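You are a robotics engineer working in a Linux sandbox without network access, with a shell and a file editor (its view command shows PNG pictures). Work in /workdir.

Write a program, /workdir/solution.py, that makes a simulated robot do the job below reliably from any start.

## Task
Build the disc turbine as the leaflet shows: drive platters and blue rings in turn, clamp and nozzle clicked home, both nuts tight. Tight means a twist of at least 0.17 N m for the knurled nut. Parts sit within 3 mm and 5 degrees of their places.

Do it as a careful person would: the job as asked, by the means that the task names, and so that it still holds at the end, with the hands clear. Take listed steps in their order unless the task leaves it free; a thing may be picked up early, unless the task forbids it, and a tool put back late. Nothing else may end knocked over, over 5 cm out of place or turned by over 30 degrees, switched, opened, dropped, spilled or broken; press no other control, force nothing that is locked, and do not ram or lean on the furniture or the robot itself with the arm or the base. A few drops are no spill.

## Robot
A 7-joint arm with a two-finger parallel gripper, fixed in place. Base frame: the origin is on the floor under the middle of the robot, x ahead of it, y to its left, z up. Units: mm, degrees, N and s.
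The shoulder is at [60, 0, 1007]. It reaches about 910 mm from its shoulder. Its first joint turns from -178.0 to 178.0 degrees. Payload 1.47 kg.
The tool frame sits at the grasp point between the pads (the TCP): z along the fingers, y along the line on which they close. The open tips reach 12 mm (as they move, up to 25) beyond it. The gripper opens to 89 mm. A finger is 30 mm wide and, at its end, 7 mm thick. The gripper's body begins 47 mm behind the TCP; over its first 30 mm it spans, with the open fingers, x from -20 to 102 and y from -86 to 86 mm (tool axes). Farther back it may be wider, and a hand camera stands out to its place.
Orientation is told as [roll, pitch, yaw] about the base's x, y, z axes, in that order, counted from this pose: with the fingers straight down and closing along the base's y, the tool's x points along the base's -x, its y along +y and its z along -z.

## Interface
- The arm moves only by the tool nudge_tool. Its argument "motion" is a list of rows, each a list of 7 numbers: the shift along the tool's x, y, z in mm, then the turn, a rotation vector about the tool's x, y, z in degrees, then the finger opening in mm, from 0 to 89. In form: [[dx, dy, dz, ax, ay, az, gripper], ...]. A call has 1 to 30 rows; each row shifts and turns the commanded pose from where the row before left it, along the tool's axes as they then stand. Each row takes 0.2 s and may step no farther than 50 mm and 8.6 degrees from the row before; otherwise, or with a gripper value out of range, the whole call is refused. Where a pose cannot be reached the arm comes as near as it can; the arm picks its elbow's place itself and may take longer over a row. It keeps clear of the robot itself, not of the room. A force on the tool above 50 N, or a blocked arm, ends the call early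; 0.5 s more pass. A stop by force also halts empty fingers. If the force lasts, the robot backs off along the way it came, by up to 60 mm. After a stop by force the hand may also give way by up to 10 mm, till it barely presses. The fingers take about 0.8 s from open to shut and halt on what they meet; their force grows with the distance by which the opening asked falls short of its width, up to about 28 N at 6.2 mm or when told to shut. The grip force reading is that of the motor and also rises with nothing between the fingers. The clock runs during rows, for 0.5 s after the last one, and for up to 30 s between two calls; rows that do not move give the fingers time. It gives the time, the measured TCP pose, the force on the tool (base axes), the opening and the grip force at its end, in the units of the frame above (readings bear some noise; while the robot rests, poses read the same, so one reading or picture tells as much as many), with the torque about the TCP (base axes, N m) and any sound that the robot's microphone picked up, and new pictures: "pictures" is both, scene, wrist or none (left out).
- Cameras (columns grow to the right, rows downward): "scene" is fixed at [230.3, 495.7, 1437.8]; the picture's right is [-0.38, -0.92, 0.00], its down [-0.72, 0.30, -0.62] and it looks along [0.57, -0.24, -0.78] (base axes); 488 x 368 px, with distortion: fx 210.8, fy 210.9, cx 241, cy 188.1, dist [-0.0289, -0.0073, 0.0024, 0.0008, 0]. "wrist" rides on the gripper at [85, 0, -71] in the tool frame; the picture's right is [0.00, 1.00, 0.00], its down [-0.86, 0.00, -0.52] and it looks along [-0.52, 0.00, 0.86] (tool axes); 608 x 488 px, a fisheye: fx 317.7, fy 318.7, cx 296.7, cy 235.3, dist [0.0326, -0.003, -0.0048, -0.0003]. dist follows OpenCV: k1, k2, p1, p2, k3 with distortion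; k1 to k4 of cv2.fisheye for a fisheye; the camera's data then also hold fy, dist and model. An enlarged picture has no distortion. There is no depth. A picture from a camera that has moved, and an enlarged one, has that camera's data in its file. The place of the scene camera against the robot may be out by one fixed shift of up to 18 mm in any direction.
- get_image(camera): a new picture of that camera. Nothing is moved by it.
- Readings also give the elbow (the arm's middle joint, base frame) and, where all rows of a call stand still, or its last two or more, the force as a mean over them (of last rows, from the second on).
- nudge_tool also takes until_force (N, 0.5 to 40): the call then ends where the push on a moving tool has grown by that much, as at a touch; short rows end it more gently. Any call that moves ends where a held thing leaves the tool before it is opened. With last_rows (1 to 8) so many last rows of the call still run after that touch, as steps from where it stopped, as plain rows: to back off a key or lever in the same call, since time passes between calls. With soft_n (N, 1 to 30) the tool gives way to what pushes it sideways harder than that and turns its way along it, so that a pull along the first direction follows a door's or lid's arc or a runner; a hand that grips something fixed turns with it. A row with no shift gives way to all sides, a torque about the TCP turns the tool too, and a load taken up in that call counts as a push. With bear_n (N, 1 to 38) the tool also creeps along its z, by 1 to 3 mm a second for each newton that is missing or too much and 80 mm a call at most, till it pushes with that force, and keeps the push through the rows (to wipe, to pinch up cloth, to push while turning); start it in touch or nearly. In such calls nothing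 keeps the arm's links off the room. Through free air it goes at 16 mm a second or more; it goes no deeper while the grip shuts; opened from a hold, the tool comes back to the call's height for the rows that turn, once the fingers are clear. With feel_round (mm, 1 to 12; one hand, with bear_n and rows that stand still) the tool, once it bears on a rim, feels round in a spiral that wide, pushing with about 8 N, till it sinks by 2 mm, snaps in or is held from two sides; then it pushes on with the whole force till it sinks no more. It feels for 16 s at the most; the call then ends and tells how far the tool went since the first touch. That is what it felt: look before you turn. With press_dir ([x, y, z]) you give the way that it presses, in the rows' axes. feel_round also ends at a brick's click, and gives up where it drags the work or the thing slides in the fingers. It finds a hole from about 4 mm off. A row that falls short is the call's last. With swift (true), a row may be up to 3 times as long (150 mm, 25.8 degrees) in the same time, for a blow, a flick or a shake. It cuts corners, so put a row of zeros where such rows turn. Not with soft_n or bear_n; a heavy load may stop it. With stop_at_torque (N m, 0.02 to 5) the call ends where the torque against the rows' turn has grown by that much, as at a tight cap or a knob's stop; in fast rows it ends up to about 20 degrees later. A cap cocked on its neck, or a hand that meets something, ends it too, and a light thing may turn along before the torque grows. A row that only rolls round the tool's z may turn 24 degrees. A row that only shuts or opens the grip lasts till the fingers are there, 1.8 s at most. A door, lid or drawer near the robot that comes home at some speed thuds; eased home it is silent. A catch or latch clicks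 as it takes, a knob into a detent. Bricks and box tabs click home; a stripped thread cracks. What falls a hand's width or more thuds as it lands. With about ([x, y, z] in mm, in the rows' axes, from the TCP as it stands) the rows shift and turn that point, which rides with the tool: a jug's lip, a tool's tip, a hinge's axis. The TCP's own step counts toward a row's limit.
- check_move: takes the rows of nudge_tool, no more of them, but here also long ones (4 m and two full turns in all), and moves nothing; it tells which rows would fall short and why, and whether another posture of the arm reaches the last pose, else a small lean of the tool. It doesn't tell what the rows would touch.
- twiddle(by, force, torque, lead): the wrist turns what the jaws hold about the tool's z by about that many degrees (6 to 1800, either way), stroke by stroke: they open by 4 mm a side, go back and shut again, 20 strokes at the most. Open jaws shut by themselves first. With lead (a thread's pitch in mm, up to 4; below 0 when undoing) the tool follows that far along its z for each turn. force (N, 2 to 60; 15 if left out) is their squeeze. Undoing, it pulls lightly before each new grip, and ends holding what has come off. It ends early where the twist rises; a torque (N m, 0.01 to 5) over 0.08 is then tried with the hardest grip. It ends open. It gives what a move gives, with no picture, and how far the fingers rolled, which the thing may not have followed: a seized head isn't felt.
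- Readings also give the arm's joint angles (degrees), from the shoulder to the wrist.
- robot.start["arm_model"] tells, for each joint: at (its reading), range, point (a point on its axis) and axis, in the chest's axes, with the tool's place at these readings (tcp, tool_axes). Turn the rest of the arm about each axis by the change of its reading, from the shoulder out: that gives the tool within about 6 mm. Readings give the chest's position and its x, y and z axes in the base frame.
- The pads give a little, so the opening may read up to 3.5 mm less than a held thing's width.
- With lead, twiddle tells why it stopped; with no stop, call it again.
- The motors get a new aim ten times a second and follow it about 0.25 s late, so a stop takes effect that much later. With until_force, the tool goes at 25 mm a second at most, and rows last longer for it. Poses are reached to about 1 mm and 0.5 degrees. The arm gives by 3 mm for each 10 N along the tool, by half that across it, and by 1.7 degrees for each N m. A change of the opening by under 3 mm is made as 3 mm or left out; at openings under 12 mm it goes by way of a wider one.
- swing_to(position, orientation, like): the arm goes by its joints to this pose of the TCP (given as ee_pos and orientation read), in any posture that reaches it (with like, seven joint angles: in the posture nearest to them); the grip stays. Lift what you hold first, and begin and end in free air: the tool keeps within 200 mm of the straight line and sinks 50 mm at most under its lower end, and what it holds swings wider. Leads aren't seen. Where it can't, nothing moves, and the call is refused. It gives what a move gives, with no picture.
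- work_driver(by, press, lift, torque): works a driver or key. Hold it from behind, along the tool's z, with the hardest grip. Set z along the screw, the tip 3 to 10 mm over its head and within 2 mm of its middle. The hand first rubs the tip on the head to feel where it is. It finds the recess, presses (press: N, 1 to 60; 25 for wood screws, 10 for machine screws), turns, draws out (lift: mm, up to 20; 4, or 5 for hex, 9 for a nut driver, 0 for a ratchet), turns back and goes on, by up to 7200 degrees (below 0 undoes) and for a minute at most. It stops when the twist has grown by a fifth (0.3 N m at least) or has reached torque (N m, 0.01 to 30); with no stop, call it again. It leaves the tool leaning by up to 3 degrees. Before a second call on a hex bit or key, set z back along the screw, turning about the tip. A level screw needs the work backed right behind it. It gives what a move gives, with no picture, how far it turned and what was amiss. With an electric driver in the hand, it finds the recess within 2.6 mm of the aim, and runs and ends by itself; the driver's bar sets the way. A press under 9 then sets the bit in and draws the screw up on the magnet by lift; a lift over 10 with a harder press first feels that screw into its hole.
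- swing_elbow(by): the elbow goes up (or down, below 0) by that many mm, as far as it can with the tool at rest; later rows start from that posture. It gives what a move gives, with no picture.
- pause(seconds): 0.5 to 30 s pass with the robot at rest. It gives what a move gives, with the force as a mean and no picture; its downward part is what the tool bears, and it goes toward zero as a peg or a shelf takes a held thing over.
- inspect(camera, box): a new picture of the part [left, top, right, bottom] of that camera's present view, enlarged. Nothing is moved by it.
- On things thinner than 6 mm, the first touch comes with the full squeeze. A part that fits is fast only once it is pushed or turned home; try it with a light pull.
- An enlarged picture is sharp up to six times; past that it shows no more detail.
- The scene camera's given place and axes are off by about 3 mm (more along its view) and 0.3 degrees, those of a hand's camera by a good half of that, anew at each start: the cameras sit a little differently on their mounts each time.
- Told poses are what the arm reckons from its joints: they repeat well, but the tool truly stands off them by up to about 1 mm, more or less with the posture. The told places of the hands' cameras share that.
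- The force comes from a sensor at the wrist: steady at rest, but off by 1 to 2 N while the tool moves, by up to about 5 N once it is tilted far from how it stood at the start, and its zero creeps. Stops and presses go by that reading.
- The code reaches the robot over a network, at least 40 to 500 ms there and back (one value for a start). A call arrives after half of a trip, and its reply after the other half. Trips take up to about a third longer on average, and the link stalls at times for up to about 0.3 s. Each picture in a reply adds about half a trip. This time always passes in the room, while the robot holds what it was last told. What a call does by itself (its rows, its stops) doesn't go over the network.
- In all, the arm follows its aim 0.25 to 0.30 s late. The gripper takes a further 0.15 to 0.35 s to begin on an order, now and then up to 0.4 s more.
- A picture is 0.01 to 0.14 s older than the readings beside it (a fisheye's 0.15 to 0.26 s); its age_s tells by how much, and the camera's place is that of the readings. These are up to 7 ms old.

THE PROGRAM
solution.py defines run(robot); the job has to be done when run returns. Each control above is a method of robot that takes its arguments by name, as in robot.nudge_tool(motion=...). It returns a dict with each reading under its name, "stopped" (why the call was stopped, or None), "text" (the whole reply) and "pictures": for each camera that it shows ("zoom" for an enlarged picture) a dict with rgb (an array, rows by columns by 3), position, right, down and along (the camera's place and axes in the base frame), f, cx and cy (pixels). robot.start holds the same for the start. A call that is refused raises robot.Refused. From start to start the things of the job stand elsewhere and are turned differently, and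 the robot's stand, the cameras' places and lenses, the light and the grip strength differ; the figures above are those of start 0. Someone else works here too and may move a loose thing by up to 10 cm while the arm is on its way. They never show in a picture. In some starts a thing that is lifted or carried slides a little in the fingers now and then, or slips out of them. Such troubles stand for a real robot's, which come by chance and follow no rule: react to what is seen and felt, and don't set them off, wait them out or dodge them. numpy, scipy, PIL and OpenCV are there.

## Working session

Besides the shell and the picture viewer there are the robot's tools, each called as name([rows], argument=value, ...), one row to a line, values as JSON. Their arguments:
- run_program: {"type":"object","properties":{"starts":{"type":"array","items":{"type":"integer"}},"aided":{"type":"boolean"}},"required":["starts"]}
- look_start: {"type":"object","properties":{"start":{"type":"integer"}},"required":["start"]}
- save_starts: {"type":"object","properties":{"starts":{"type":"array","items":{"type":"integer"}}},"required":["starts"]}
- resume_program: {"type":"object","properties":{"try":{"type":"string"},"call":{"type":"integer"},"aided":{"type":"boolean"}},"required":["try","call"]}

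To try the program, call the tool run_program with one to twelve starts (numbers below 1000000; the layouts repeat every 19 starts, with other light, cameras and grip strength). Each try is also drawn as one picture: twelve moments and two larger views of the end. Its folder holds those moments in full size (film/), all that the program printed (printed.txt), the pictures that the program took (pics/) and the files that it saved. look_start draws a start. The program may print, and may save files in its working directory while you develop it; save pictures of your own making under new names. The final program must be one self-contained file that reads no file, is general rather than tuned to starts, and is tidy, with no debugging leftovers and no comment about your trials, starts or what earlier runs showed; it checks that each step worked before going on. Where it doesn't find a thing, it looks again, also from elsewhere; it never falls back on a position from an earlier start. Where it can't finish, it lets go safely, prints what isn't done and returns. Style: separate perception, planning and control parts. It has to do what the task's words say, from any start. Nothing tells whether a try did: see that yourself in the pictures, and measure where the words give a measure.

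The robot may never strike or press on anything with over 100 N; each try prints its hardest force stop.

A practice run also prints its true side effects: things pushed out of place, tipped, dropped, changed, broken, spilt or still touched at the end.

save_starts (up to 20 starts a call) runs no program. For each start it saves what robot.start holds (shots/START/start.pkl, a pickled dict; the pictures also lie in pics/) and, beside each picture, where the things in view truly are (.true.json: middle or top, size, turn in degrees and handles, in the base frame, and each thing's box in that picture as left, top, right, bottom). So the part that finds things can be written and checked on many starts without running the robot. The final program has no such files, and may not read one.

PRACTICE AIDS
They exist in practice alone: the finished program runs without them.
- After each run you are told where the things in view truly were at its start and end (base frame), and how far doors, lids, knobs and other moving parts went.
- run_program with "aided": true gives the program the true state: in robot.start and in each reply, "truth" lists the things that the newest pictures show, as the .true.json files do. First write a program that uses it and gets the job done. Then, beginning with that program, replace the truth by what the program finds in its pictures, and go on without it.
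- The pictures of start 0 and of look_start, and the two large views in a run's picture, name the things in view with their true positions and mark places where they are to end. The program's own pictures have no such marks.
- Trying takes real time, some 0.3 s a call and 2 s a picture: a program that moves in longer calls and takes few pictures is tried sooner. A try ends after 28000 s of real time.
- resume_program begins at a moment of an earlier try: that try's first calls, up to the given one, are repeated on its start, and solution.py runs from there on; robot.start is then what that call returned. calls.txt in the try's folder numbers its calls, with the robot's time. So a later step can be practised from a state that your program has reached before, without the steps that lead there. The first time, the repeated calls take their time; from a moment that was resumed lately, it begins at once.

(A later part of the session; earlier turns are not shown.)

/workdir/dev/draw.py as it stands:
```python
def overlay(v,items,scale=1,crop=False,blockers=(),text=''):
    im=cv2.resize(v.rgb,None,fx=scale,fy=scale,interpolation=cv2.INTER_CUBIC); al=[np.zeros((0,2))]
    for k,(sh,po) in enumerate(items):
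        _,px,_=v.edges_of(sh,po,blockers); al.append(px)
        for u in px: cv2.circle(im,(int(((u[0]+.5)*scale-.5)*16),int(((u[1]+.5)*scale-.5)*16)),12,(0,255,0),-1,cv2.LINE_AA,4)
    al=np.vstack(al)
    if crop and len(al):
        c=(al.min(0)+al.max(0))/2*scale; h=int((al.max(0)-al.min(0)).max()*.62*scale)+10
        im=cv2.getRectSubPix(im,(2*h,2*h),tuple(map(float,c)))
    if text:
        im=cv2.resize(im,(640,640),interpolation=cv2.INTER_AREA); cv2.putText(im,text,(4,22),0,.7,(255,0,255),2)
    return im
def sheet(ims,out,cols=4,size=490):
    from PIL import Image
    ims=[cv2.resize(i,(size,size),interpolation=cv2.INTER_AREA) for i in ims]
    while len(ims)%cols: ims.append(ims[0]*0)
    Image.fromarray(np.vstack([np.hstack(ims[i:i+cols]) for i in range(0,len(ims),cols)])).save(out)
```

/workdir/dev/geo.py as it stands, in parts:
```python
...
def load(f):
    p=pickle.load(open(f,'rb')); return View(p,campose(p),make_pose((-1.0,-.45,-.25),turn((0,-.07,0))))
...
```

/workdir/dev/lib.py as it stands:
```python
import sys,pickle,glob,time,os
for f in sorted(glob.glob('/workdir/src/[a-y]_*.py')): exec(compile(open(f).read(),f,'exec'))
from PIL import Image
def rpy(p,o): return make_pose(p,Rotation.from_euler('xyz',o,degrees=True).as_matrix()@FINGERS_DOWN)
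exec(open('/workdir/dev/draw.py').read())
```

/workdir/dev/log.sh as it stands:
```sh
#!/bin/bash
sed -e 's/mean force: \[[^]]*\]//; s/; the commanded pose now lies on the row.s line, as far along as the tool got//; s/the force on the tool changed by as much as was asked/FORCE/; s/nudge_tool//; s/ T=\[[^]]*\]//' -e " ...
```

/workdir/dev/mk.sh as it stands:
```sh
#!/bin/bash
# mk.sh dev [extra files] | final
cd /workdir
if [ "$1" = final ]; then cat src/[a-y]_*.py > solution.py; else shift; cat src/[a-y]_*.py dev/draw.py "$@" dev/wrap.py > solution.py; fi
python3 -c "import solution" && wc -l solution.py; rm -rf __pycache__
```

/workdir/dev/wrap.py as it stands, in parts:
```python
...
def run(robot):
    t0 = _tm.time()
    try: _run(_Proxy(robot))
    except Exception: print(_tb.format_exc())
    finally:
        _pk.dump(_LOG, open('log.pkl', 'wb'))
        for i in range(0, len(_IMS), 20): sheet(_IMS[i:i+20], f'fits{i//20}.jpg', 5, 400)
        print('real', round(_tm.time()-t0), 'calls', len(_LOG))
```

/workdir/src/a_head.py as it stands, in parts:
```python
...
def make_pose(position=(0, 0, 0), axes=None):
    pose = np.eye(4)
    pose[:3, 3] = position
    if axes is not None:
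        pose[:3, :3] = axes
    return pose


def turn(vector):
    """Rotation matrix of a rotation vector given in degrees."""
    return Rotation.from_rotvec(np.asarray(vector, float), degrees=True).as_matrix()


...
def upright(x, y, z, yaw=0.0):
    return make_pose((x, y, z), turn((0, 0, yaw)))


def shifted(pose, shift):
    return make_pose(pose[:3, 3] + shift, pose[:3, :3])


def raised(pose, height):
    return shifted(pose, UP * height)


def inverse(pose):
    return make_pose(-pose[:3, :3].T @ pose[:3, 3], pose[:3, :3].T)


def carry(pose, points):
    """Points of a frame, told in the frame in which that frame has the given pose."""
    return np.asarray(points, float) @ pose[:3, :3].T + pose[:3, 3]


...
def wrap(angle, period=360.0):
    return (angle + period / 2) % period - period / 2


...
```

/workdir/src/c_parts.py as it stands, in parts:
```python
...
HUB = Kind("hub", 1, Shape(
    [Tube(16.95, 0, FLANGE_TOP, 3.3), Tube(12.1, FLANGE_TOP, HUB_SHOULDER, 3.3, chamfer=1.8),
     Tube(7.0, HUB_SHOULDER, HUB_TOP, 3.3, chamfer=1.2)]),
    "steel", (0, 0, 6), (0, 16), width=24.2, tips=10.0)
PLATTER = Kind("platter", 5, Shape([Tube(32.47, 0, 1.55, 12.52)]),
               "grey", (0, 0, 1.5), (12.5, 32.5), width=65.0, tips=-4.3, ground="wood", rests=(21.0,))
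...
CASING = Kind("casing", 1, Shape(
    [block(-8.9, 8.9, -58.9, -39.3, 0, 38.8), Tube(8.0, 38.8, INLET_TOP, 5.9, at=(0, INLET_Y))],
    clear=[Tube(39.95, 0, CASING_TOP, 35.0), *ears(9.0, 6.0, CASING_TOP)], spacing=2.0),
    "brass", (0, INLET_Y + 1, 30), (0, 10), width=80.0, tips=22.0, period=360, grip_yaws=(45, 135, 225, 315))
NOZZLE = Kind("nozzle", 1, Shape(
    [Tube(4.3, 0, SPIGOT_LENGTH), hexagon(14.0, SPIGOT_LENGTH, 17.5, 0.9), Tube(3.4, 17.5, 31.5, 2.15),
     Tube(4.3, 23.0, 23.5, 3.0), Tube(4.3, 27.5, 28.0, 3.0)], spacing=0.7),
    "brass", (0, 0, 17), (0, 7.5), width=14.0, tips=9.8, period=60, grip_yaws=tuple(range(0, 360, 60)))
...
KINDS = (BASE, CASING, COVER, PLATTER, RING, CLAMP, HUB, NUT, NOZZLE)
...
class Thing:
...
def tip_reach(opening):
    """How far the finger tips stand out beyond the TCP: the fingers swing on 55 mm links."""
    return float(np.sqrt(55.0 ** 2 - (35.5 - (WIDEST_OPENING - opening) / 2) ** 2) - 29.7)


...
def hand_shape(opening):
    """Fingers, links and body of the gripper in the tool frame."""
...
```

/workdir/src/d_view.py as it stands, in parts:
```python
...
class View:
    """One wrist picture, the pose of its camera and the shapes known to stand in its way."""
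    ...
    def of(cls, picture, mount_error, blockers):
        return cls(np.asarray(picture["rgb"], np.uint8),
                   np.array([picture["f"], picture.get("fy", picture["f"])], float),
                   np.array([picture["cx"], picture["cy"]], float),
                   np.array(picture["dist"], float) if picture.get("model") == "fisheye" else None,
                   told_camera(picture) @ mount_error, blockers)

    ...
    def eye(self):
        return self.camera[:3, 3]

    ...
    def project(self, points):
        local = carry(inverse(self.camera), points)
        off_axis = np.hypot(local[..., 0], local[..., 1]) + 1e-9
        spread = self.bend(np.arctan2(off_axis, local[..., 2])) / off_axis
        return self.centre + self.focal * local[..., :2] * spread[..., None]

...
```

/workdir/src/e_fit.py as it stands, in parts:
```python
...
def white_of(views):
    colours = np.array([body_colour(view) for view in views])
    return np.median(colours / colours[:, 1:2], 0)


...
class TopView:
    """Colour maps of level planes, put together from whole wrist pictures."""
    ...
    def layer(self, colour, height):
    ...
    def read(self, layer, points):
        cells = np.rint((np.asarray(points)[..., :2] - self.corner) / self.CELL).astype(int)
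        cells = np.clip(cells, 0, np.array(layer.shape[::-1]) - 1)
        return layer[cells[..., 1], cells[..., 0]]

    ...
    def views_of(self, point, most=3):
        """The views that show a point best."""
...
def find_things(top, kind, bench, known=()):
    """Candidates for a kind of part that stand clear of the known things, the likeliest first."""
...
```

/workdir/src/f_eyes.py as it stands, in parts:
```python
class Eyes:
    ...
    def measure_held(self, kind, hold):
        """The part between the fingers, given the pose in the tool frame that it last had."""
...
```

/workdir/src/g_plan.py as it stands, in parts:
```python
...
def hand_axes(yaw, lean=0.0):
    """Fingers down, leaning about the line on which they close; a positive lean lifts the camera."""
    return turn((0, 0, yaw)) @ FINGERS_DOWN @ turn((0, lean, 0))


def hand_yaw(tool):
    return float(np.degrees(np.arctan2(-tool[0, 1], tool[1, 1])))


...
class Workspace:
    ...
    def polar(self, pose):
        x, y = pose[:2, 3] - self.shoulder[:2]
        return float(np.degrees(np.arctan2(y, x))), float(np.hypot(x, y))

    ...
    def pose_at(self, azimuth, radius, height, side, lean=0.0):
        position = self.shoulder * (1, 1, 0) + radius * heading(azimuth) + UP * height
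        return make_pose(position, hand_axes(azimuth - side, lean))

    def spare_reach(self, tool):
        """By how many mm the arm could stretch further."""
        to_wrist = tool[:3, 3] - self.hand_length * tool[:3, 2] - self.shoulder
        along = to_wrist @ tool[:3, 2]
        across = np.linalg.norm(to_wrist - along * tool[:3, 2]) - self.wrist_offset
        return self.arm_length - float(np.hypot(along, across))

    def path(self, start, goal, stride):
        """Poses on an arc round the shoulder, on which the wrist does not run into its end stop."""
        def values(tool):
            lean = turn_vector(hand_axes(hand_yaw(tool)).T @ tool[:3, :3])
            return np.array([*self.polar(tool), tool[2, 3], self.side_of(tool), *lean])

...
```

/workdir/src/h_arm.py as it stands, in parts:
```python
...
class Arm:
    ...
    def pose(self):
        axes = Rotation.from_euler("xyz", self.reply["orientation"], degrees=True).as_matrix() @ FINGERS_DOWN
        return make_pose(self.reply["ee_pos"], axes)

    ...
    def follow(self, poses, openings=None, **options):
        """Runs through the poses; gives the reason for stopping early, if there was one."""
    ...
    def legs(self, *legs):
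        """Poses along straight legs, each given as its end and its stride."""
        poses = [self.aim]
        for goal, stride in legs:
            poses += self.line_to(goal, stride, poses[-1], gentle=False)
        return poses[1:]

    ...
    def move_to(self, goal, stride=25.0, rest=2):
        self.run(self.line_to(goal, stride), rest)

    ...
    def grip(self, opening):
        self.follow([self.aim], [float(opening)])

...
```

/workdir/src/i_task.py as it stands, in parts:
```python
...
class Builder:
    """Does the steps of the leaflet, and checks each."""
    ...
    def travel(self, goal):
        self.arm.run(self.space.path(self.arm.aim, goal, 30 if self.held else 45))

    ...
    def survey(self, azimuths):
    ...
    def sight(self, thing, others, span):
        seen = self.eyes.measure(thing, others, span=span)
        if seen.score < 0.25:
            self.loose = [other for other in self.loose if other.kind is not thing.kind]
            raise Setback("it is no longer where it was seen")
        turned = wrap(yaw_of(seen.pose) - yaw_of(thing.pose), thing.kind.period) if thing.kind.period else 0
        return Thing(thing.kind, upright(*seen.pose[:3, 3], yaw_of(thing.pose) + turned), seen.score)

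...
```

```bash
cd /workdir && paste <(grep '^E' runs/011_start26/printed.txt) <(grep '^E' runs/011_start30/printed.txt | cut -d']' -f1) <(grep '^E' runs/011_start28/printed.txt | cut -d']' -f1)| tr -s ' ' | sed 's/E [a-z0-9-]* //2g' ; for s in 26 28 29 30; do dev/log.sh runs/011_start$s | sed 's/ J=\[[^]]*\]//; s/ o=\[[^]]*\]//' | awk '/^#79 /{f=1} /^#88 /{f=0} f' | cut -c1-130; echo; done
```

```text
E t [-0.3 -0.5 0. ] [37.5, 16.9, 3.5, 110.2]	[-0.3 0.1 0.5	[-0.3 -0.9 0.1
E t [-0.3 0. -0.1] [37.6, 16.9, 3.6, 110.3]	[-0.3 -0.3 0.5	[0.3 0.2 0.1
E t [-0.2 -0.4 0. ] [37.6, 16.9, 3.6, 110.3]	[0.1 0.1 0.6	[ 0.2 -0.3 0.1
E t [-0.3 -0.9 -0.1] [37.6, 16.9, 3.6, 110.3]	[ 0.1 -0.4 0.6	[ 0.2 -0.7 0.1
E t [0.3 0.4 0.2] [37.7, 17.0, 3.6, 110.1]	[ 0.1 -0.8 0.6	[ 0.3 -0.1 0. 
E t [ 0.2 -0.1 0.1] [37.6, 17.0, 3.6, 110.1]	[ 0.5 -0.2 0.5	[ 0.3 -0.7 0.1
E t [ 0.2 -0.5 0.1] [37.6, 17.0, 3.6, 110.1]	[ 0.6 -0.7 0.5	[ 0.3 -1.1 0.1
E t [ 0.1 0.1 -0.1] [37.7, 17.0, 3.7, 110.2]	[0.3 0. 0.6	[-0.3 -0.4 0. 
E t [ 0.1 -0.5 0. ] [37.7, 17.0, 3.7, 110.1]	[ 0.4 -0.5 0.1	[ 0.7 -0.2 0.1
E t [ 0.1 -0.9 0. ] [37.7, 17.0, 3.7, 110.2]	[ 0.1 -0.8 -0.5	[ 0.6 -0.7 0.1
E t [-0.3 -0. -0.1] [37.8, 17.0, 3.7, 110.2]	[ 0.8 -0.4 -0.6	[ 0.3 -0.2 0. 
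E t [-0.2 -0.6 0. ] [37.8, 17.0, 3.7, 110.2]	[ 0. -0.3 -0.2	[ 0.4 -0.9 0. 
E t [-0.2 -1. 0. ] [37.8, 17.0, 3.7, 110.2]	[ 0.2 -0.9 -0.2	[-0.1 -0.1 0. 
E t [-0.2 -0.4 0. ] [37.9, 16.9, 3.7, 110.3]	[ 0.5 -0.2 -0.2	[-0.1 -0.6 0.1
E t [-0.2 -0.2 0.1] [37.8, 16.9, 3.7, 110.3]	[ 0.5 -0.1 -0.2	[-0.1 -0.2 0.1
E t [-0.2 -0.9 0.3] [37.8, 17.0, 3.7, 110.2]	[-0.3 -0.7 -0.2	[ 0.4 -0.9 0.2
E t [-0.2 -0.4 0.2] [37.8, 17.0, 3.7, 110.2]	[-0.2 -0.2 -0.3	[ 0.4 -0.3 0.2
E t [-0.2 0. 0.3] [37.8, 17.0, 3.7, 110.2]	[-0.2 0.2 -0.2	[ 0.6 -0.3 0.3
E t [ 0.2 -0.5 -0.1] [37.7, 17.0, 3.7, 110.1]	[ 0.2 -0.9 -0.3	[ 0.8 -0.4 -0.1
E t [ 0.2 0. -0.1] [37.7, 17.0, 3.7, 110.2]	[ 0.3 -0.4 -0.2	[ 0.8 -0. -0.1
E t [ 0.2 0.4 -0.1] [37.7, 17.0, 3.7, 110.1]	[ 0.3 -0. -0.2	[-0. -1. -0.1
E t [ 0.4 -0.5 0. ] [37.6, 17.0, 3.7, 110.1]	[ 0. -0.5 -0.3	[-0. -0.4 -0.1
E t [0.3 0.1 0. ] [37.6, 17.0, 3.7, 110.1]	[-0. 0. -0.3	[-0. -0. -0.1
E t [0.3 0.5 0. ] [37.6, 17.0, 3.7, 110.1]	[-0. 0.4 -0.3	[ 0.4 -0.7 0. 
E t [-0.4 -0.2 0. ] [37.5, 16.9, 3.6, 110.3]	[-0.6 -0.1 -0.3	[ 0.4 -0.3 -0.1
E t [-0.4 0.3 0. ] [37.5, 16.9, 3.6, 110.3]	[ 0.4 -0.3 -0.3	[ 0.4 0.1 -0.1
E t [-0.4 0.7 0. ] [37.5, 16.9, 3.6, 110.3]	[ 0.4 0.1 -0.2	[-0.4 -0.9 0.2
E t [-0.2 -0.2 0.1] [37.4, 16.9, 3.6, 110.2]	[ 0. -0.4 -0.2	[-0.3 -0.3 0.3
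E kick3 [-0.2 -0. 0.1] [37.4, 16.9, 3.7, 110.2]	[-0.1 -0.2 -0.1	[-0.3 -0.3 0.2
E kick-3 [-0.1 0.1 0.1] [37.3, 17.0, 3.7, 110.2]	[-0.1 -0.2 -0.3	[-0.3 -0.3 0.1
E kick3 [-0.1 0.1 0.3] [37.3, 17.0, 3.8, 110.2]	[-0.1 -0.2 -0.4	[-0.3 -0.3 0. 
E kick-3 [-0.1 0.1 0.1] [37.3, 17.0, 3.8, 110.2]	[-0.1 -0.2 -0.6	[-0.4 -0.4 0.1
E kick3 [-0.1 0.3 0.3] [37.2, 16.9, 3.9, 110.2]	[-0.1 -0.2 -0.5	[-0.1 -0.1 0.1
E kick-3 [-0.1 0.4 0. ] [37.2, 17.0, 3.9, 110.2]	[-0.2 -0.2 0.5	[-0.1 -0.2 0. 
E kick3 [0.2 0.6 0.2] [37.1, 17.0, 4.0, 110.2]	[-0.2 0.2 -0.6	[ 0.2 -0.2 -0.2
E kick-3 [0.3 0.3 0. ] [37.1, 17.0, 4.0, 110.1]	[-0.2 -0. -0.8	[ 0.1 -0.2 -0.1
E kick6 [ 0.3 0.4 -0.1] [37.0, 17.0, 4.1, 110.1]	[-0.2 0.1 -0.8	[ 0. -0.2 0. 
E kick-6 [0.1 0.4 0.1] [36.9, 17.0, 4.2, 110.2]	[-0. 0.3 -0.3	[ 0. -0.6 -0.1
E kick6 [0.1 0.4 0. ] [36.8, 17.0, 4.3, 110.2]	[ 0. 0.3 -0.5	[ 0. -0.2 -0.1
E kick-6 [0.1 0. 0.1] [36.7, 17.0, 4.3, 110.2]	[-0.1 0.1 -0.6	[-0.1 -0.3 -0.2
E kick6 [0.3 0.1 0.3] [36.7, 17.0, 4.4, 110.1]	[-0. -0. -0.7	[-0.1 -0.3 -0.1
E kick-6 [ 0.2 -0.1 0.3] [36.6, 17.0, 4.5, 110.1]	[-0.2 0.4 -0.7	[-0. -0.4 -0.1
E kick6 [0.1 0.4 0.1] [36.5, 17.0, 4.6, 110.2]	[-0.1 -0.1 -0.8	[-0.1 -0.3 -0.1
E kick-6 [-0. -0.4 0.3] [36.4, 17.0, 4.7, 110.2]	[-0.2 0.3 -0.9	[-0.1 -0.6 -0.1
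#79 r5 {18} t=135.5 p=[161.3,390.0,879.7] F=[-0.2,0.1,-0.1] w=76.8 
 fit platter score 0.79 at [163.89 391.62 761.26] yaw -0.0 tilt 0.0 change [ 1.47 0.99 -1.2 0. -0. 0. ]
#81 r3 {8} t=138.5 p=[163.0,390.7,792.8] F=[-0.4,0.1,0.1] w=76.8 
 fit platter score 0.81 at [163.94 392.09 761.38] yaw -0.0 tilt 0.0 change [ 0.04 0.47 0.13 -0. -0. -0. ]
#83 r2 {6,uf: 6.0} t=140.9 p=[163.1,390.9,776.7] F=[-0.2,0.3,0.1] w=76.8 
#84 r3 {1} t=142.9 p=[163.0,391.0,777.0] F=[-0.2,0.3,0.2] w=64.8 
#85 r5 {10} t=145.7 p=[162.9,391.2,879.4] F=[-0.4,-0.1,-0.8] w=64.8 
spot [330.92 280.34 739.94] 56.036
#86 r7 {18} t=150.2 p=[330.8,280.7,879.6] F=[-0.3,-0.1,-0.3] w=64.8 
#87 r4 {9} t=152.9 p=[331.0,279.9,765.9] F=[-0.1,-0.1,-0.2] w=64.8 

#79 r5 {14} t=118.5 p=[199.2,407.6,879.4] F=[0.1,0.1,-0.1] w=76.8 
 fit platter score 0.77 at [199.19 406.81 760.61] yaw 0.0 tilt 0.0 change [-0.02 -0.94 -0.29 -0. 0. -0. ]
#81 r3 {8} t=121.1 p=[199.7,407.3,791.9] F=[0.0,0.2,-0.4] w=76.8 
 fit platter score 0.75 at [199.37 406.83 760.46] yaw 0.0 tilt 0.0 change [ 0.18 0.02 -0.15 0. -0. 0.01]
#83 r2 {6,uf: 6.0} t=123.2 p=[199.9,406.6,776.2] F=[-0.1,0.2,-0.2] w=76.8 
#84 r3 {1} t=125.2 p=[199.9,406.9,776.4] F=[0.0,0.4,2.2] w=64.4 
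#85 r5 {10} t=127.8 p=[199.5,406.7,879.3] F=[0.0,0.1,-0.6] w=64.4 
spot [599.05 185.37 739.54] 92.28384
#86 r9 {22} t=132.9 p=[598.9,185.6,880.8] F=[0.0,0.1,-0.5] w=64.4 
#87 r4 {9} t=135.4 p=[599.4,185.4,766.7] F=[0.0,0.2,-0.3] w=64.4 

#79 r6 {16} t=145.0 p=[163.8,346.7,879.1] F=[0.8,0.1,-0.4] w=76.7 
 fit platter score 0.81 at [166.14 346.97 760.48] yaw -0.0 tilt 0.0 change [ 1.83 0.12 -0.82 -0. 0. -0.01]
#81 r3 {8} t=148.3 p=[165.8,346.5,792.1] F=[0.7,0.1,-0.5] w=76.7 
 fit platter score 0.73 at [166.62 346.73 760.59] yaw -0.0 tilt 0.0 change [ 0.47 -0.25 0.11 -0. 0. -0.01]
#83 r3 {6,uf: 6.0} t=151.2 p=[166.7,346.7,776.7] F=[0.7,0.0,-0.6] w=76.7 
#84 r4 {1} t=153.6 p=[166.8,346.9,777.0] F=[0.4,-0.7,2.0] w=64.8 
#85 r6 {10} t=156.5 p=[167.1,347.1,879.5] F=[0.2,0.3,-0.6] w=64.8 
spot [532.65 318.64 739.24] 70.37502
#86 r10 {19} t=161.3 p=[533.4,318.0,879.9] F=[0.5,0.1,-0.8] w=64.8 
#87 r5 {9} t=164.1 p=[532.9,318.7,765.5] F=[0.5,0.2,-0.6] w=64.8 

#79 r6 {18} t=140.2 p=[234.7,361.5,880.2] F=[0.1,-0.3,0.2] w=77.2 
 fit platter score 0.81 at [236.69 363.89 760.73] yaw -0.0 tilt 0.0 change [ 1.14 0.66 -0.17 -0. 0. -0. ]
#81 r3 {8} t=143.3 p=[235.6,362.4,792.6] F=[-0.3,-0.3,0.0] w=77.2 
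 fit platter score 0.78 at [236.8 364.08 760.66] yaw -0.0 tilt 0.0 change [ 0.11 0.19 -0.08 -0. 0. -0.02]
#83 r3 {6,uf: 6.0} t=146.0 p=[235.9,363.0,777.0] F=[-0.3,-0.4,0.3] w=77.2 
#84 r4 {1} t=148.3 p=[235.9,363.1,777.4] F=[-0.2,-0.5,0.3] w=64.4 
#85 r5 {10} t=151.2 p=[235.8,362.8,879.9] F=[-0.1,-0.2,0.0] w=64.4 
spot [351.37 154.93 739.34] 57.187607
#86 r8 {18} t=155.8 p=[351.1,154.4,879.0] F=[-0.2,-0.2,-0.2] w=64.4 
#87 r4 {9} t=158.5 p=[350.7,153.8,765.0] F=[-0.2,-0.2,0.4] w=64.4 
```

```bash
cd /workdir && grep mount runs/011_start28/printed.txt; cat > dev/res.py <<'E'
def resume(robot, run_dir):
    import pickle
    now = robot.start
    old = pickle.load(open(f'/workdir/runs/{run_dir}/log.pkl', 'rb'))[0][2]
    for p in old['pictures'].values(): p['rgb'] = cv2.imdecode(p['rgb'], 1)
    robot.start = old
    b = Builder(robot)
    b.arm.reply = now; b.arm.aim = b.arm.pose; b.arm.opening = b.arm.width
    return b
E
cat > dev/e6.py <<'E'
def run(robot):
    import re
    b = resume(robot, '011_start28'); a = b.arm
    m = [l for l in open('/workdir/runs/011_start28/printed.txt') if 'mount' in l][-1]
    v = [float(x) for x in re.findall(r'-?\d+\.\d*', m)]
    b.eyes.mount_error = make_pose(v[:3], turn(v[3:6])); b.bench = v[8]
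    th = b.sight(Thing(PLATTER, upright(599, 184, b.bench)), [], 9)
    yaw = hand_yaw(a.pose)
    for lean, press, w in ((0, 0, 64.3), (0, 3, 64), (15, 0, 63), (30, 0, 63), (45, 0, 63), (30, 0, 58), (45, -1, 58)):
        print('=====', lean, press, w)
        ax = hand_axes(yaw, lean)
        tool = make_pose(np.r_[th.pose[:2,3], b.bench] - ax @ (-14.0 if lean else 0, 0, tip_reach(68)), ax)
        a.opening = 69
        a.move_to(raised(tool, 40), rest=0)
        a.move_to(raised(tool, 4), rest=0)
        a.follow(a.legs((raised(tool, -8), 1.0)), until_force=3.0)
        print('touch', a.pose[2,3]-tool[2,3])
        if press: a.follow([raised(a.aim, -press)])
        a.grip(w)
        hold = inverse(a.pose) @ th.pose
        try:
            a.move_to(raised(a.aim, 15), 5)
            b.eyes.measure_held(PLATTER, hold)
            a.run(a.legs((shifted(a.aim, (0, 40, 0)), 20), (a.aim, 20)) , rest=10)
            b.eyes.measure_held(PLATTER, hold)
            a.move_to(raised(a.aim, -12+press), 5)
        except Setback as e: print(e)
        a.grip(77)
        a.move_to(make_pose((*th.pose[:2,3], b.bench+70), hand_axes(yaw)))
        th = b.sight(th, [], 18)
    print('\n'*3000)
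E
sed -i 's/^    t0 = _tm.time()$/    t0 = _tm.time()/; s/        print(.real., round(_tm.time()-t0), .calls., len(_LOG))/        print("\\n"*1900, "real", round(_tm.time()-t0), "calls", len(_LOG))/' dev/wrap.py; tail -3 dev/wrap.py; dev/mk.sh dev dev/res.py dev/e6.py
```

```text
     mount [-0.84 -0.93  0.54] [-0.21 -0.09 -0.05] base [346.67 336.4  740.  ] 147.47
     mount [-0.84 -1.17  0.93] [-0.21 -0.09 -0.05] base [346.67 336.4  739.54] 147.47
        _pk.dump(_LOG, open('log.pkl', 'wb'))
        for i in range(0, len(_IMS), 20): sheet(_IMS[i:i+20], f'fits{i//20}.jpg', 5, 400)
        print("\n"*1900, "real", round(_tm.time()-t0), "calls", len(_LOG))
1499 solution.py
```

resume_program(try="011_start28", call=89, aided=true)

```text
start 28: the program ran to its end; ended at 266 s after 83 calls; force stops 0; side effects: none; picture: runs/012_start28/film.png
truly, at the start (base frame, mm): turbine base middle [346.0, 337.0, 779.0], turned 148.0 degrees; rotor hub middle [406.0, 522.0, 759.0], turned 43.0 degrees; drive platter middle [105.0, 445.0, 762.0], turned -47.0 degrees; spacer ring middle [392.0, 153.0, 760.0], turned -45.0 degrees; drive platter middle [199.0, 407.0, 762.0], turned -47.0 degrees; spacer ring middle [433.0, 194.0, 760.0], turned -45.0 degrees; drive platter middle [168.0, 504.0, 762.0], turned -47.0 degrees; spacer ring middle [474.0, 234.0, 760.0], turned -45.0 degrees; drive platter middle [262.0, 466.0, 762.0], turned -47.0 degrees; spacer ring middle [515.0, 275.0, 760.0], turned -45.0 degrees; drive platter middle [231.0, 562.0, 762.0], turned -47.0 degrees; turbine casing middle [509.0, 81.0, 762.0], turned 77.0 degrees; turbine cover middle [703.0, 286.0, 751.0], turned 111.0 degrees; platter clamp middle [316.0, 178.0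, 745.0], turned 117.0 degrees; air nozzle middle [437.0, 443.0, 756.0], turned 44.0 degrees; knurled nut middle [513.0, 375.0, 750.0], turned 65.0 degrees
truly, at the end (base frame, mm): turbine base middle [346.0, 337.0, 779.0], turned 148.0 degrees; rotor hub middle [406.0, 522.0, 759.0], turned 43.0 degrees; drive platter middle [105.0, 445.0, 762.0], turned -47.0 degrees; spacer ring middle [392.0, 153.0, 760.0], turned -45.0 degrees; drive platter middle [599.0, 186.0, 741.0], turned 56.0 degrees; spacer ring middle [433.0, 194.0, 760.0], turned -45.0 degrees; drive platter middle [168.0, 504.0, 762.0], turned -47.0 degrees; spacer ring middle [474.0, 234.0, 760.0], turned -45.0 degrees; drive platter middle [262.0, 466.0, 762.0], turned -47.0 degrees; spacer ring middle [515.0, 275.0, 760.0], turned -45.0 degrees; drive platter middle [231.0, 562.0, 762.0], turned -47.0 degrees; turbine casing middle [509.0, 81.0, 762.0], turned 77.0 degrees; turbine cover middle [703.0, 286.0, 751.0], turned 111.0 degrees; platter clamp middle [316.0, 178.0, 745.0], turned 117.0 degrees; knurled nut middle [513.0, 375.0, 750.0], turned 65.0 degrees; knurled nut middle [231.0, 250.0, 750.0], turned 134.0 degrees






















































































































































































































































































































































































































































































































































































































































































































































































































































































































































































































































































































































































































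


























































































































































































































































































































































































































































































































































































































































































































































































































































































































































































































































































































































































































































































































































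 real 218 calls 84
```

```bash
cd /workdir && sed -i 's/print("\\n"\*1900, "real"/print(" "*1990, "real"/' dev/wrap.py; sed -e 's/mean force: \[[^]]*\]//; s/; the commanded.*//; s/nudge_tool//; s/ [TJo]=\[[^]]*\]//g; s/ r[0-9]* / /; s/ t=[0-9.]*//; s/ change.*//; s/stopped in row//; s/the force on.*//' -e "s/'motion': //" runs/012_start28/printed.txt | grep -v '^\s*$\|inspect\|w=7[67]\|w=6[89].* $' | tr -s ' ' | cut -c1-120
```

```text
 fit platter score 0.72 at [599.2 184.14 739.71] yaw -0.0 tilt 0.0
===== 0 0 64.3
touch -0.12979485566347648
#5 {1} p=[599.1, 184.2, 759.7] F=[0.4, 0.0, 2.1] w=64.4 g=0.5 
#6 {8} p=[598.7, 183.8, 773.3] F=[0.1, 0.1, -0.5] w=64.4 g=0.0 
 fit platter score 0.27 at [597.9 186.16 748.16] yaw 0.2 tilt 7.6
#8 {16} p=[598.9, 184.3, 773.8] F=[0.2, 0.0, -0.3] w=64.4 g=0.0 
 fit platter score 0.29 at [597.34 186.33 748.72] yaw 0.1 tilt 7.3
#10 {7} p=[598.8, 184.6, 761.4] F=[0.1, 0.1, -0.3] w=64.4 g=0.1 
 fit platter score 0.69 at [598.62 183.82 739.56] yaw -0.0 tilt 0.0
===== 0 3 64
touch 0.2702051443365008
#18 {1} p=[600.9, 184.6, 761.7] F=[-1.1, -0.3, 8.6] w=62.4 g=3.1 
#19 {8} p=[598.7, 183.3, 767.7] F=[0.0, 0.0, -0.2] w=64.4 g=0.1 5: the held thing left the tool
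 5: the held thing left the tool
 fit platter score 0.69 at [599.82 184.27 739.61] yaw -0.0 tilt 0.0
===== 15 0 63
touch 0.20402233366132805
#26 {1} p=[597.1, 192.2, 763.4] F=[-0.7, -0.6, 2.7] w=64.0 g=2.1 
#27 {8} p=[597.2, 192.3, 776.8] F=[-0.4, -0.5, -0.2] w=63.6 g=1.6 
 truth drive platter [600, 184, 754, 0] y57.0
 fit platter score 0.75 at [599.87 184.13 752.84] yaw -0.0 tilt 0.2
#29 {16} p=[596.8, 192.6, 776.9] F=[-0.1, -0.3, -0.2] w=63.6 g=0.8 
 fit platter score 0.76 at [599.42 184.61 753.07] yaw -0.0 tilt 0.1
#31 {7} p=[596.8, 193.0, 764.9] F=[-0.2, -0.5, -0.2] w=63.6 g=1.6 
 fit platter score 0.70 at [599.77 184.79 739.45] yaw -0.0 tilt 0.0
===== 30 0 63
touch 0.9545476212050517
#38 {1} p=[599.5, 187.2, 765.0] F=[-0.7, -1.4, 2.6] w=64.0 g=2.9 
#39 {8} p=[598.6, 187.5, 778.4] F=[-0.6, -1.1, 0.0] w=64.0 g=2.4 
 fit platter score 0.78 at [599.27 185.65 753.03] yaw -0.0 tilt 0.0
#41 {16} p=[599.1, 187.7, 778.9] F=[-0.4, -1.0, -0.1] w=64.0 g=2.4 
 truth drive platter [600, 186, 755, 0] y57.0
 fit platter score 0.77 at [599.68 185.61 753.52] yaw -0.0 tilt 0.1
#43 {7} p=[599.4, 187.6, 766.5] F=[-0.6, -1.2, -0.1] w=64.0 g=2.6 
 fit platter score 0.70 at [600.1 185.18 739.62] yaw -0.0 tilt 0.0
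===== 45 0 63
touch 0.8205603132512351
#50 {1} p=[601.4, 181.2, 764.7] F=[-0.4, -2.1, 2.4] w=64.0 g=3.2 
#51 {8} p=[600.8, 182.0, 779.5] F=[-0.8, -2.0, 0.2] w=64.0 g=3.4 
 fit platter score 0.90 at [599.28 186.2 754.35] yaw 0.1 tilt 0.2
#53 {16} p=[601.4, 181.6, 779.4] F=[-0.9, -1.9, 0.2] w=64.0 g=3.1 
 fit platter score 0.90 at [600.01 185.68 754.04] yaw 0.0 tilt 0.3
#55 {7} p=[601.2, 181.6, 767.9] F=[-0.8, -1.8, 0.5] w=64.0 g=3.1 
 truth drive platter [600, 186, 741, 0] y56.0
 fit platter score 0.71 at [599.83 185.65 739.59] yaw -0.0 tilt 0.0
===== 30 0 58
touch 0.8545476212050289
#62 {1} p=[599.6, 187.9, 765.2] F=[0.3, -1.2, 2.8] w=64.0 g=19.1 
#63 {8} p=[599.0, 188.6, 778.9] F=[-0.8, -1.2, -0.1] w=64.0 g=16.9 
 fit platter score 0.78 at [599.49 186.42 753.29] yaw -0.0 tilt 0.1
#65 {16} p=[598.9, 188.6, 779.3] F=[-0.8, -1.2, 0.1] w=64.0 g=17.3 
 fit platter score 0.78 at [599.41 186.7 753.55] yaw 0.1 tilt 0.4
#67 {7} p=[599.0, 188.5, 767.0] F=[-0.9, -1.3, 0.0] w=64.0 g=16.8 
 fit platter score 0.70 at [599.6 186.04 739.53] yaw -0.0 tilt 0.0
===== 45 -1 58
touch 1.0205603132512806
#75 {1} p=[601.0, 182.1, 765.4] F=[-1.1, -1.9, 0.5] w=63.6 g=16.0 
#76 {8} p=[600.7, 182.8, 779.7] F=[-1.0, -1.9, 0.1] w=63.6 g=16.2 
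 fit platter score 0.89 at [599.56 187.24 754.05] yaw -0.0 tilt 0.4
#78 {16} p=[600.3, 182.5, 780.4] F=[-1.1, -1.8, 0.1] w=63.6 g=16.6 
 truth drive platter [599, 187, 756, 0] y56.0
 fit platter score 0.89 at [599.06 186.61 754.65] yaw -0.0 tilt 0.3
#80 {7} p=[600.5, 182.5, 767.4] F=[-1.1, -1.8, 0.2] w=63.6 g=16.2 
 fit platter score 0.71 at [599.23 186.5 739.51] yaw -0.0 tilt 0.0
 real 218 calls 84
```

```bash
cd /workdir && cat >> dev/lib.py <<'E'
np.set_printoptions(precision=2, suppress=True, linewidth=200)
def load_log(d):
    L=pickle.load(open(f'/workdir/runs/{d}/log.pkl','rb')); out=[]; last=None
    for n,k,r in L:
        if 'ee_pos' in r: last=r
        for c,p in r.get('pictures',{}).items():
            if c!='scene':
                p['rgb']=cv2.imdecode(p['rgb'],1); p['tool']=(last['ee_pos'],last['orientation']); p['width']=last['width']; p['truth']=r.get('truth') or []
        out.append((n,k,r))
    return out
def view_of(p,err=np.eye(4)): return View.of(p,err,[(hand_shape(round(p.get('width',89))),rpy(*p['tool']))])
def surveys():
    for f in sorted(glob.glob('/workdir/runs/007*/survey.pkl')): yield f.split('/')[-2],pickle.load(open(f,'rb'))
    for f in sorted(glob.glob('/workdir/runs/*/log.pkl')):
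        d=f.split('/')[-2]; c=f'/workdir/runs/{d}/survey.pkl'
        if d<'009': continue
        if not os.path.exists(c):
            L=load_log(d); P=[r['pictures']['wrist'] for n,k,r in L[:21] if n=='get_image']
            pickle.dump(P if len(P)==9 and L[1][0]=='swing_to' else None,open(c,'wb'))
        P=pickle.load(open(c,'rb'))
        if P: yield d,P
E
cat > dev/tsurvey.py <<'E'
exec(open('dev/lib.py').read())
for f,P in surveys():
    if len(sys.argv)>1 and not any(a in f for a in sys.argv[1:]): continue
    t0=time.time()
    V=[view_of(p) for p in P]
    T={(t['name'].split()[-1],*t['centre'][:2]):t for p in P for t in p['truth'] if 'centre' in t}
    if not T: continue
    top=TopView(V,white_of(V)); known=[]; out=[]
    for k in KINDS:
        c=find_things(top,k,740,known); known+=[t for t in c[:k.count] if t.score>.18]
        def err(t):
            p=carry(t.pose,(0,-9.5 if k is CASING else 0,0))
            return min([np.hypot(p[0]-x,p[1]-y) for n,x,y in T if n==k.name]+[999])
        good=[t.score for t in c if err(t)<9]; bad=[t.score for t in c if err(t)>=9]
        lo=min(good) if len(good)>=k.count else -1; hi=max(bad+[0])
        out.append(f'{k.name[:3]} {lo*100:.0f}/{hi*100:.0f}'+('!!' if lo<=hi else ''))
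    print(f,' '.join(out),f'{time.time()-t0:.0f}s',flush=True)
E
python3 dev/tsurvey.py 009 010 011; python3 - <<'E'
import json,glob,collections
D=collections.defaultdict(set)
for f in glob.glob('/workdir/shots/*/pics/*.true.json'):
    j=json.load(open(f)); j=j if isinstance(j,list) else j.get('things',j)
    for t in j:
        if 'size' in t: D[t['name']].add(tuple(t['size']))
for k,v in D.items(): print(k,list(v)[:2])
E
```

```text
009_start20 bas 56/30 cas 41/12 cov 69/8 pla 70/9 rin 48/9 cla 75/18 hub 51/17 nut -100/61!! noz 35/17 11s
009_start25 bas 66/18 cas 35/9 cov 60/11 pla 58/11 rin 52/8 cla 69/14 hub 51/22 nut -100/59!! noz 29/19 13s
009_start27 bas 67/16 cas 39/11 cov 71/9 pla 63/11 rin 64/9 cla 80/11 hub 53/17 nut -100/65!! noz 28/17 12s
009_start32 bas 62/14 cas 34/13 cov 64/8 pla 71/9 rin 44/7 cla 72/10 hub -100/15!! nut 59/27 noz 33/15 11s
010_start21 bas 54/26 cas 37/10 cov 74/12 pla 67/18 rin 46/9 cla 71/12 hub 52/20 nut -100/60!! noz 27/14 11s
010_start22 bas 46/27 cas 32/11 cov 48/12 pla 57/12 rin 43/8 cla 63/13 hub 41/15 nut -100/56!! noz 28/15 11s
010_start23 bas 58/17 cas 36/9 cov 64/11 pla 62/14 rin 45/8 cla 71/17 hub 51/18 nut -100/61!! noz 32/14 11s
010_start24 bas 55/24 cas 30/13 cov 74/13 pla 62/14 rin 47/9 cla 54/10 hub 38/15 nut -100/47!! noz 19/19 10s
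011_start26 bas 62/17 cas 36/10 cov 63/13 pla 67/10 rin 67/7 cla 75/11 hub 51/15 nut -100/73!! noz 32/17 11s
011_start28 bas 43/22 cas 42/11 cov 72/10 pla 69/12 rin 65/8 cla 71/15 hub 51/16 nut 47/28 noz 34/18 11s
011_start29 bas 45/23 cas 27/10 cov 57/13 pla 56/15 rin 42/7 cla 62/11 hub 52/16 nut 31/20 noz 28/19 11s
011_start30 bas 68/24 cas 43/11 cov 71/11 pla 66/18 rin 53/11 cla 80/11 hub 53/16 nut 62/28 noz 37/20 10s
turbine base [(160.0, 110.0, 79.0)]
rotor hub [(34.0, 34.0, 38.0)]
drive platter [(65.0, 65.0, 2.0)]
spacer ring [(34.0, 34.0, 4.0)]
turbine casing [(122.0, 99.0, 45.0)]
turbine cover [(124.0, 80.0, 22.0)]
platter clamp [(33.0, 33.0, 9.0)]
air nozzle [(16.0, 14.0, 32.0)]
knurled nut [(23.0, 23.0, 21.0)]
platter holder [(170.0, 250.0, 26.0)]
```

```bash
cd /workdir && python3 - <<'E'
exec(open('dev/lib.py').read())
import collections
D=collections.defaultdict(set)
for f in glob.glob('runs/*/log.pkl'):
    for n,k,r in pickle.load(open(f,'rb')):
        for t in r.get('truth') or []:
            D[t['name']].add((tuple(t.get('size',())),tuple(t.get('foot_top_z',()))))
for k,v in D.items():
    if k.split()[-1] not in [q.name for q in KINDS] or 'pack' in k: print(k,list(v)[:2])
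S=dict(surveys()); ims=[]
for f,pt in (('009_start32',(264,235,755)),('010_start24',(564,368,755))):
    V=[view_of(p) for p in S[f]]; top=TopView(V,white_of(V))
    for v in top.views_of(np.array(pt,float))[:2]:
        ims.append(cv2.getRectSubPix(v.rgb,(160,160),tuple(map(float,v.project(np.array(pt,float))))))
    ims.append(v.rgb)
    k=HUB if '32' in f else NOZZLE
    c=(np.array(pt[:2])-top.corner)/2
    l=np.dstack([top.layer(k.colour,746),top.layer('bench',746),0*top.layer('bench',746)])
    ims.append(cv2.getRectSubPix((l*255).astype(np.uint8),(150,150),tuple(map(float,c))))
sheet(ims,'pics/m.png',4,400)
E
```

```text
red rag [((), ())]
tray divider [((285.0, 12.0, 48.0), (745.0, 793.0))]
divider stand [((200.0, 44.0, 17.0), (740.0, 757.0))]
platter holder [((170.0, 250.0, 26.0), (740.0, 766.0))]
ring holder [((50.0, 270.0, 23.0), (740.0, 763.0))]
leaflet [((420.0, 193.0, 265.0), (740.0, 1005.0))]
pack cover [((214.0, 34.0, 9.0), (740.0, 749.0))]
charge board [((208.0, 29.0, 10.0), (740.0, 750.0))]
```

View /workdir/pics/m.png

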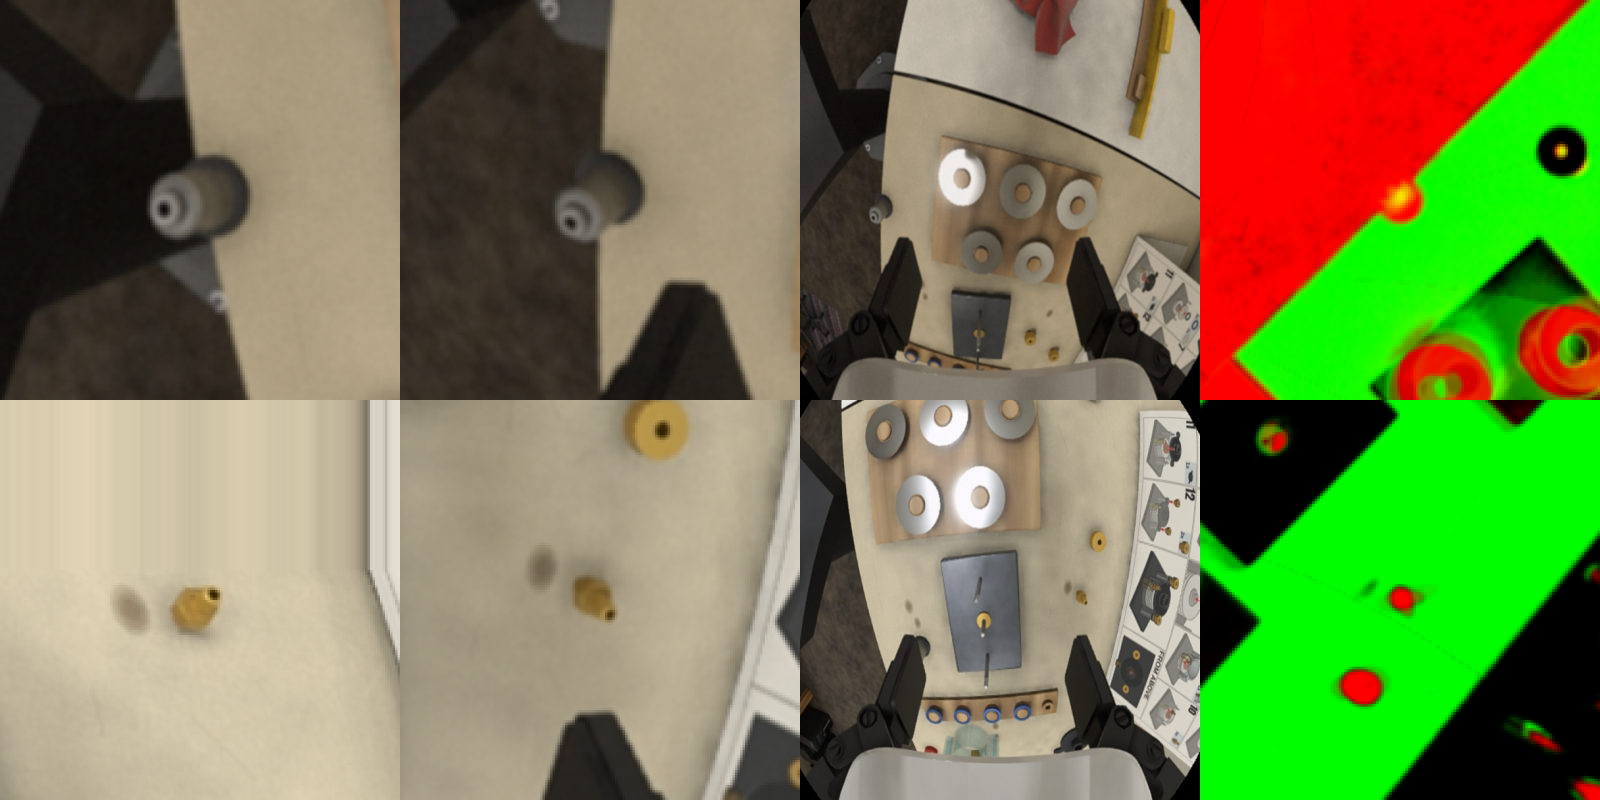

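```bash
cd /workdir && cat > dev/e7.py <<'E'
def run(robot):
    b = Builder(robot)
    b.survey(np.arange(-60, 101, 20))
    a = b.arm
    az, r0 = b.space.polar(b.base.pose)
    k = int(round(b.base.pose[0,3]))
    import os
    s = int(os.getcwd().split('start')[-1].split('/')[0]) if 'start' in os.getcwd() else k
    print('cwd', os.getcwd())
    for r, lean in ((330, 55), (450, 55), (330, -35), (480, -35)):
        for side in (60, 90, 120, 150, 180, 210, 240, 270, 300, 330, 180, 30):
            g = b.space.pose_at(az, r, b.bench + 140, side, lean)
            if r > 400 and lean > 0 and abs(wrap(side)) < 70: continue
            try: b.travel(g)
            except Setback as e: print(e)
            print('L', r, lean, side, round(b.space.spare_reach(g)), np.rint(a.joints).astype(int), np.rint(a.reply['elbow']), np.linalg.norm(a.pose[:3,3]-g[:3,3]).round(1))
        b.travel(b.space.pose_at(az, r, b.bench + 140, 90, 0))
        print('L back', np.rint(a.joints).astype(int))
E
dev/mk.sh dev dev/e7.py; python3 -c "
import pickle
s=pickle.load(open('shots/0/start.pkl','rb'))
for k,v in s['arm_model'].items(): print(k,v)"
```

```text
1477 solution.py
at [74.18, -51.81, -57.05, 122.25, -41.45, 91.77, -151.01]
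range [[-175.0, 175.0], [-116.0, 118.0], [-175.0, 175.0], [-3.0, 181.0], [-175.0, 175.0], [-95.0, 178.0], [-175.0, 175.0]]
point [[60.0, 0.0, 0.0], [60.0, 0.0, 0.0], [-2.8, -221.6, 181.2], [44.4, -216.6, 203.6], [367.1, -96.6, 272.6], [367.1, -96.6, 272.6], [433.8, -60.0, 175.7]]
axis [[0.0, 0.0, 1.0], [-0.9621, 0.2726, 0.0], [-0.2143, -0.7562, 0.6183], [-0.3819, 0.6475, 0.6595], [0.8747, 0.4837, 0.0316], [-0.4838, 0.8752, -0.0029], [0.002, -0.0022, -1.0]]
slides [False, False, False, False, False, False, False]
tcp [434.1, -60.3, 25.9]
tool_axes [[-1.0, 0.001, -0.002], [0.001, 1.0, -0.0022], [0.002, -0.0022, -1.0]]
```

run_program(starts=[39], aided=true)

```text
start 39: the program ran to its end; ended at 164 s after 69 calls; force stops 0; side effects: none; picture: runs/013_start39/film.png
truly, at the start (base frame, mm): turbine base middle [586.0, 367.0, 779.0], turned 49.0 degrees; rotor hub middle [234.0, 397.0, 759.0], turned -80.0 degrees; drive platter middle [291.0, 490.0, 762.0], turned -45.0 degrees; spacer ring middle [518.0, 137.0, 760.0], turned -43.0 degrees; drive platter middle [386.0, 455.0, 762.0], turned -45.0 degrees; spacer ring middle [558.0, 180.0, 760.0], turned -43.0 degrees; drive platter middle [351.0, 551.0, 762.0], turned -45.0 degrees; spacer ring middle [598.0, 222.0, 760.0], turned -43.0 degrees; drive platter middle [447.0, 516.0, 762.0], turned -45.0 degrees; spacer ring middle [638.0, 264.0, 760.0], turned -43.0 degrees; drive platter middle [412.0, 612.0, 762.0], turned -45.0 degrees; turbine casing middle [635.0, 63.0, 762.0], turned -149.0 degrees; turbine cover middle [794.0, 195.0, 751.0], turned 38.0 degrees; platter clamp middle [412.0, 244.0, 745.0], turned 79.0 degrees; air nozzle middle [459.0, 292.0, 756.0],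 turned -71.0 degrees; knurled nut middle [508.0, 235.0, 750.0], turned 133.0 degrees
truly, at the end (base frame, mm): turbine base middle [586.0, 367.0, 779.0], turned 49.0 degrees; rotor hub middle [234.0, 397.0, 759.0], turned -80.0 degrees; drive platter middle [291.0, 490.0, 762.0], turned -45.0 degrees; spacer ring middle [518.0, 137.0, 760.0], turned -43.0 degrees; drive platter middle [386.0, 455.0, 762.0], turned -45.0 degrees; spacer ring middle [558.0, 180.0, 760.0], turned -43.0 degrees; drive platter middle [351.0, 551.0, 762.0], turned -45.0 degrees; spacer ring middle [598.0, 222.0, 760.0], turned -43.0 degrees; drive platter middle [447.0, 516.0, 762.0], turned -45.0 degrees; spacer ring middle [638.0, 264.0, 760.0], turned -43.0 degrees; drive platter middle [412.0, 612.0, 762.0], turned -45.0 degrees; turbine casing middle [635.0, 63.0, 762.0], turned -149.0 degrees; turbine cover middle [794.0, 195.0, 751.0], turned 38.0 degrees; platter clamp middle [412.0, 244.0, 745.0], turned 79.0 degrees; air nozzle middle [459.0, 292.0, 756.0], turned -71.0 degrees; knurled nut middle [508.0, 235.0, 750.0], turned 133.0 degrees
274.9, 880.6] o=[-0.1, -34.9, 5.2] F=[0.0, 0.7, -0.1] T=[-0.07, -0.07, -0.1] w=88.9 g=0.1 J=[-79, -26, 116, 116, -176, -23, 38] mean force: [-0.08, 0.78, -0.1]
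L 480 -35 30 350 [ -79  -26  116  116 -176  -23   38] [  77.  158. 1259.] 0.9
#69 r4 nudge_tool {'motion': 16} t=163.7 p=[453.3, 274.9, 880.8] o=[-0.1, -0.1, -54.9] F=[-0.1, 0.2, 0.4] T=[-0.03, -0.03, 0.0] w=88.9 g=0.1 J=[-111, -50, 118, 84, -135, -73, 58] mean force: [-0.12, 0.2, 0.4]
L back [-111  -50  118   84 -135  -73   58]
                                                                                                                                                                                                                                                                                                                                                                                                                                                                                                                                                                                                                                                                                                                                                                                                                                                                                                                                                                                                                                                                                                                                                                                                                                                                                                                                                                                                                                                                                                                                                                                                                                                                                                                                                                                                                                                                                                                                                                                                                                                                       real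 197 calls 70
```

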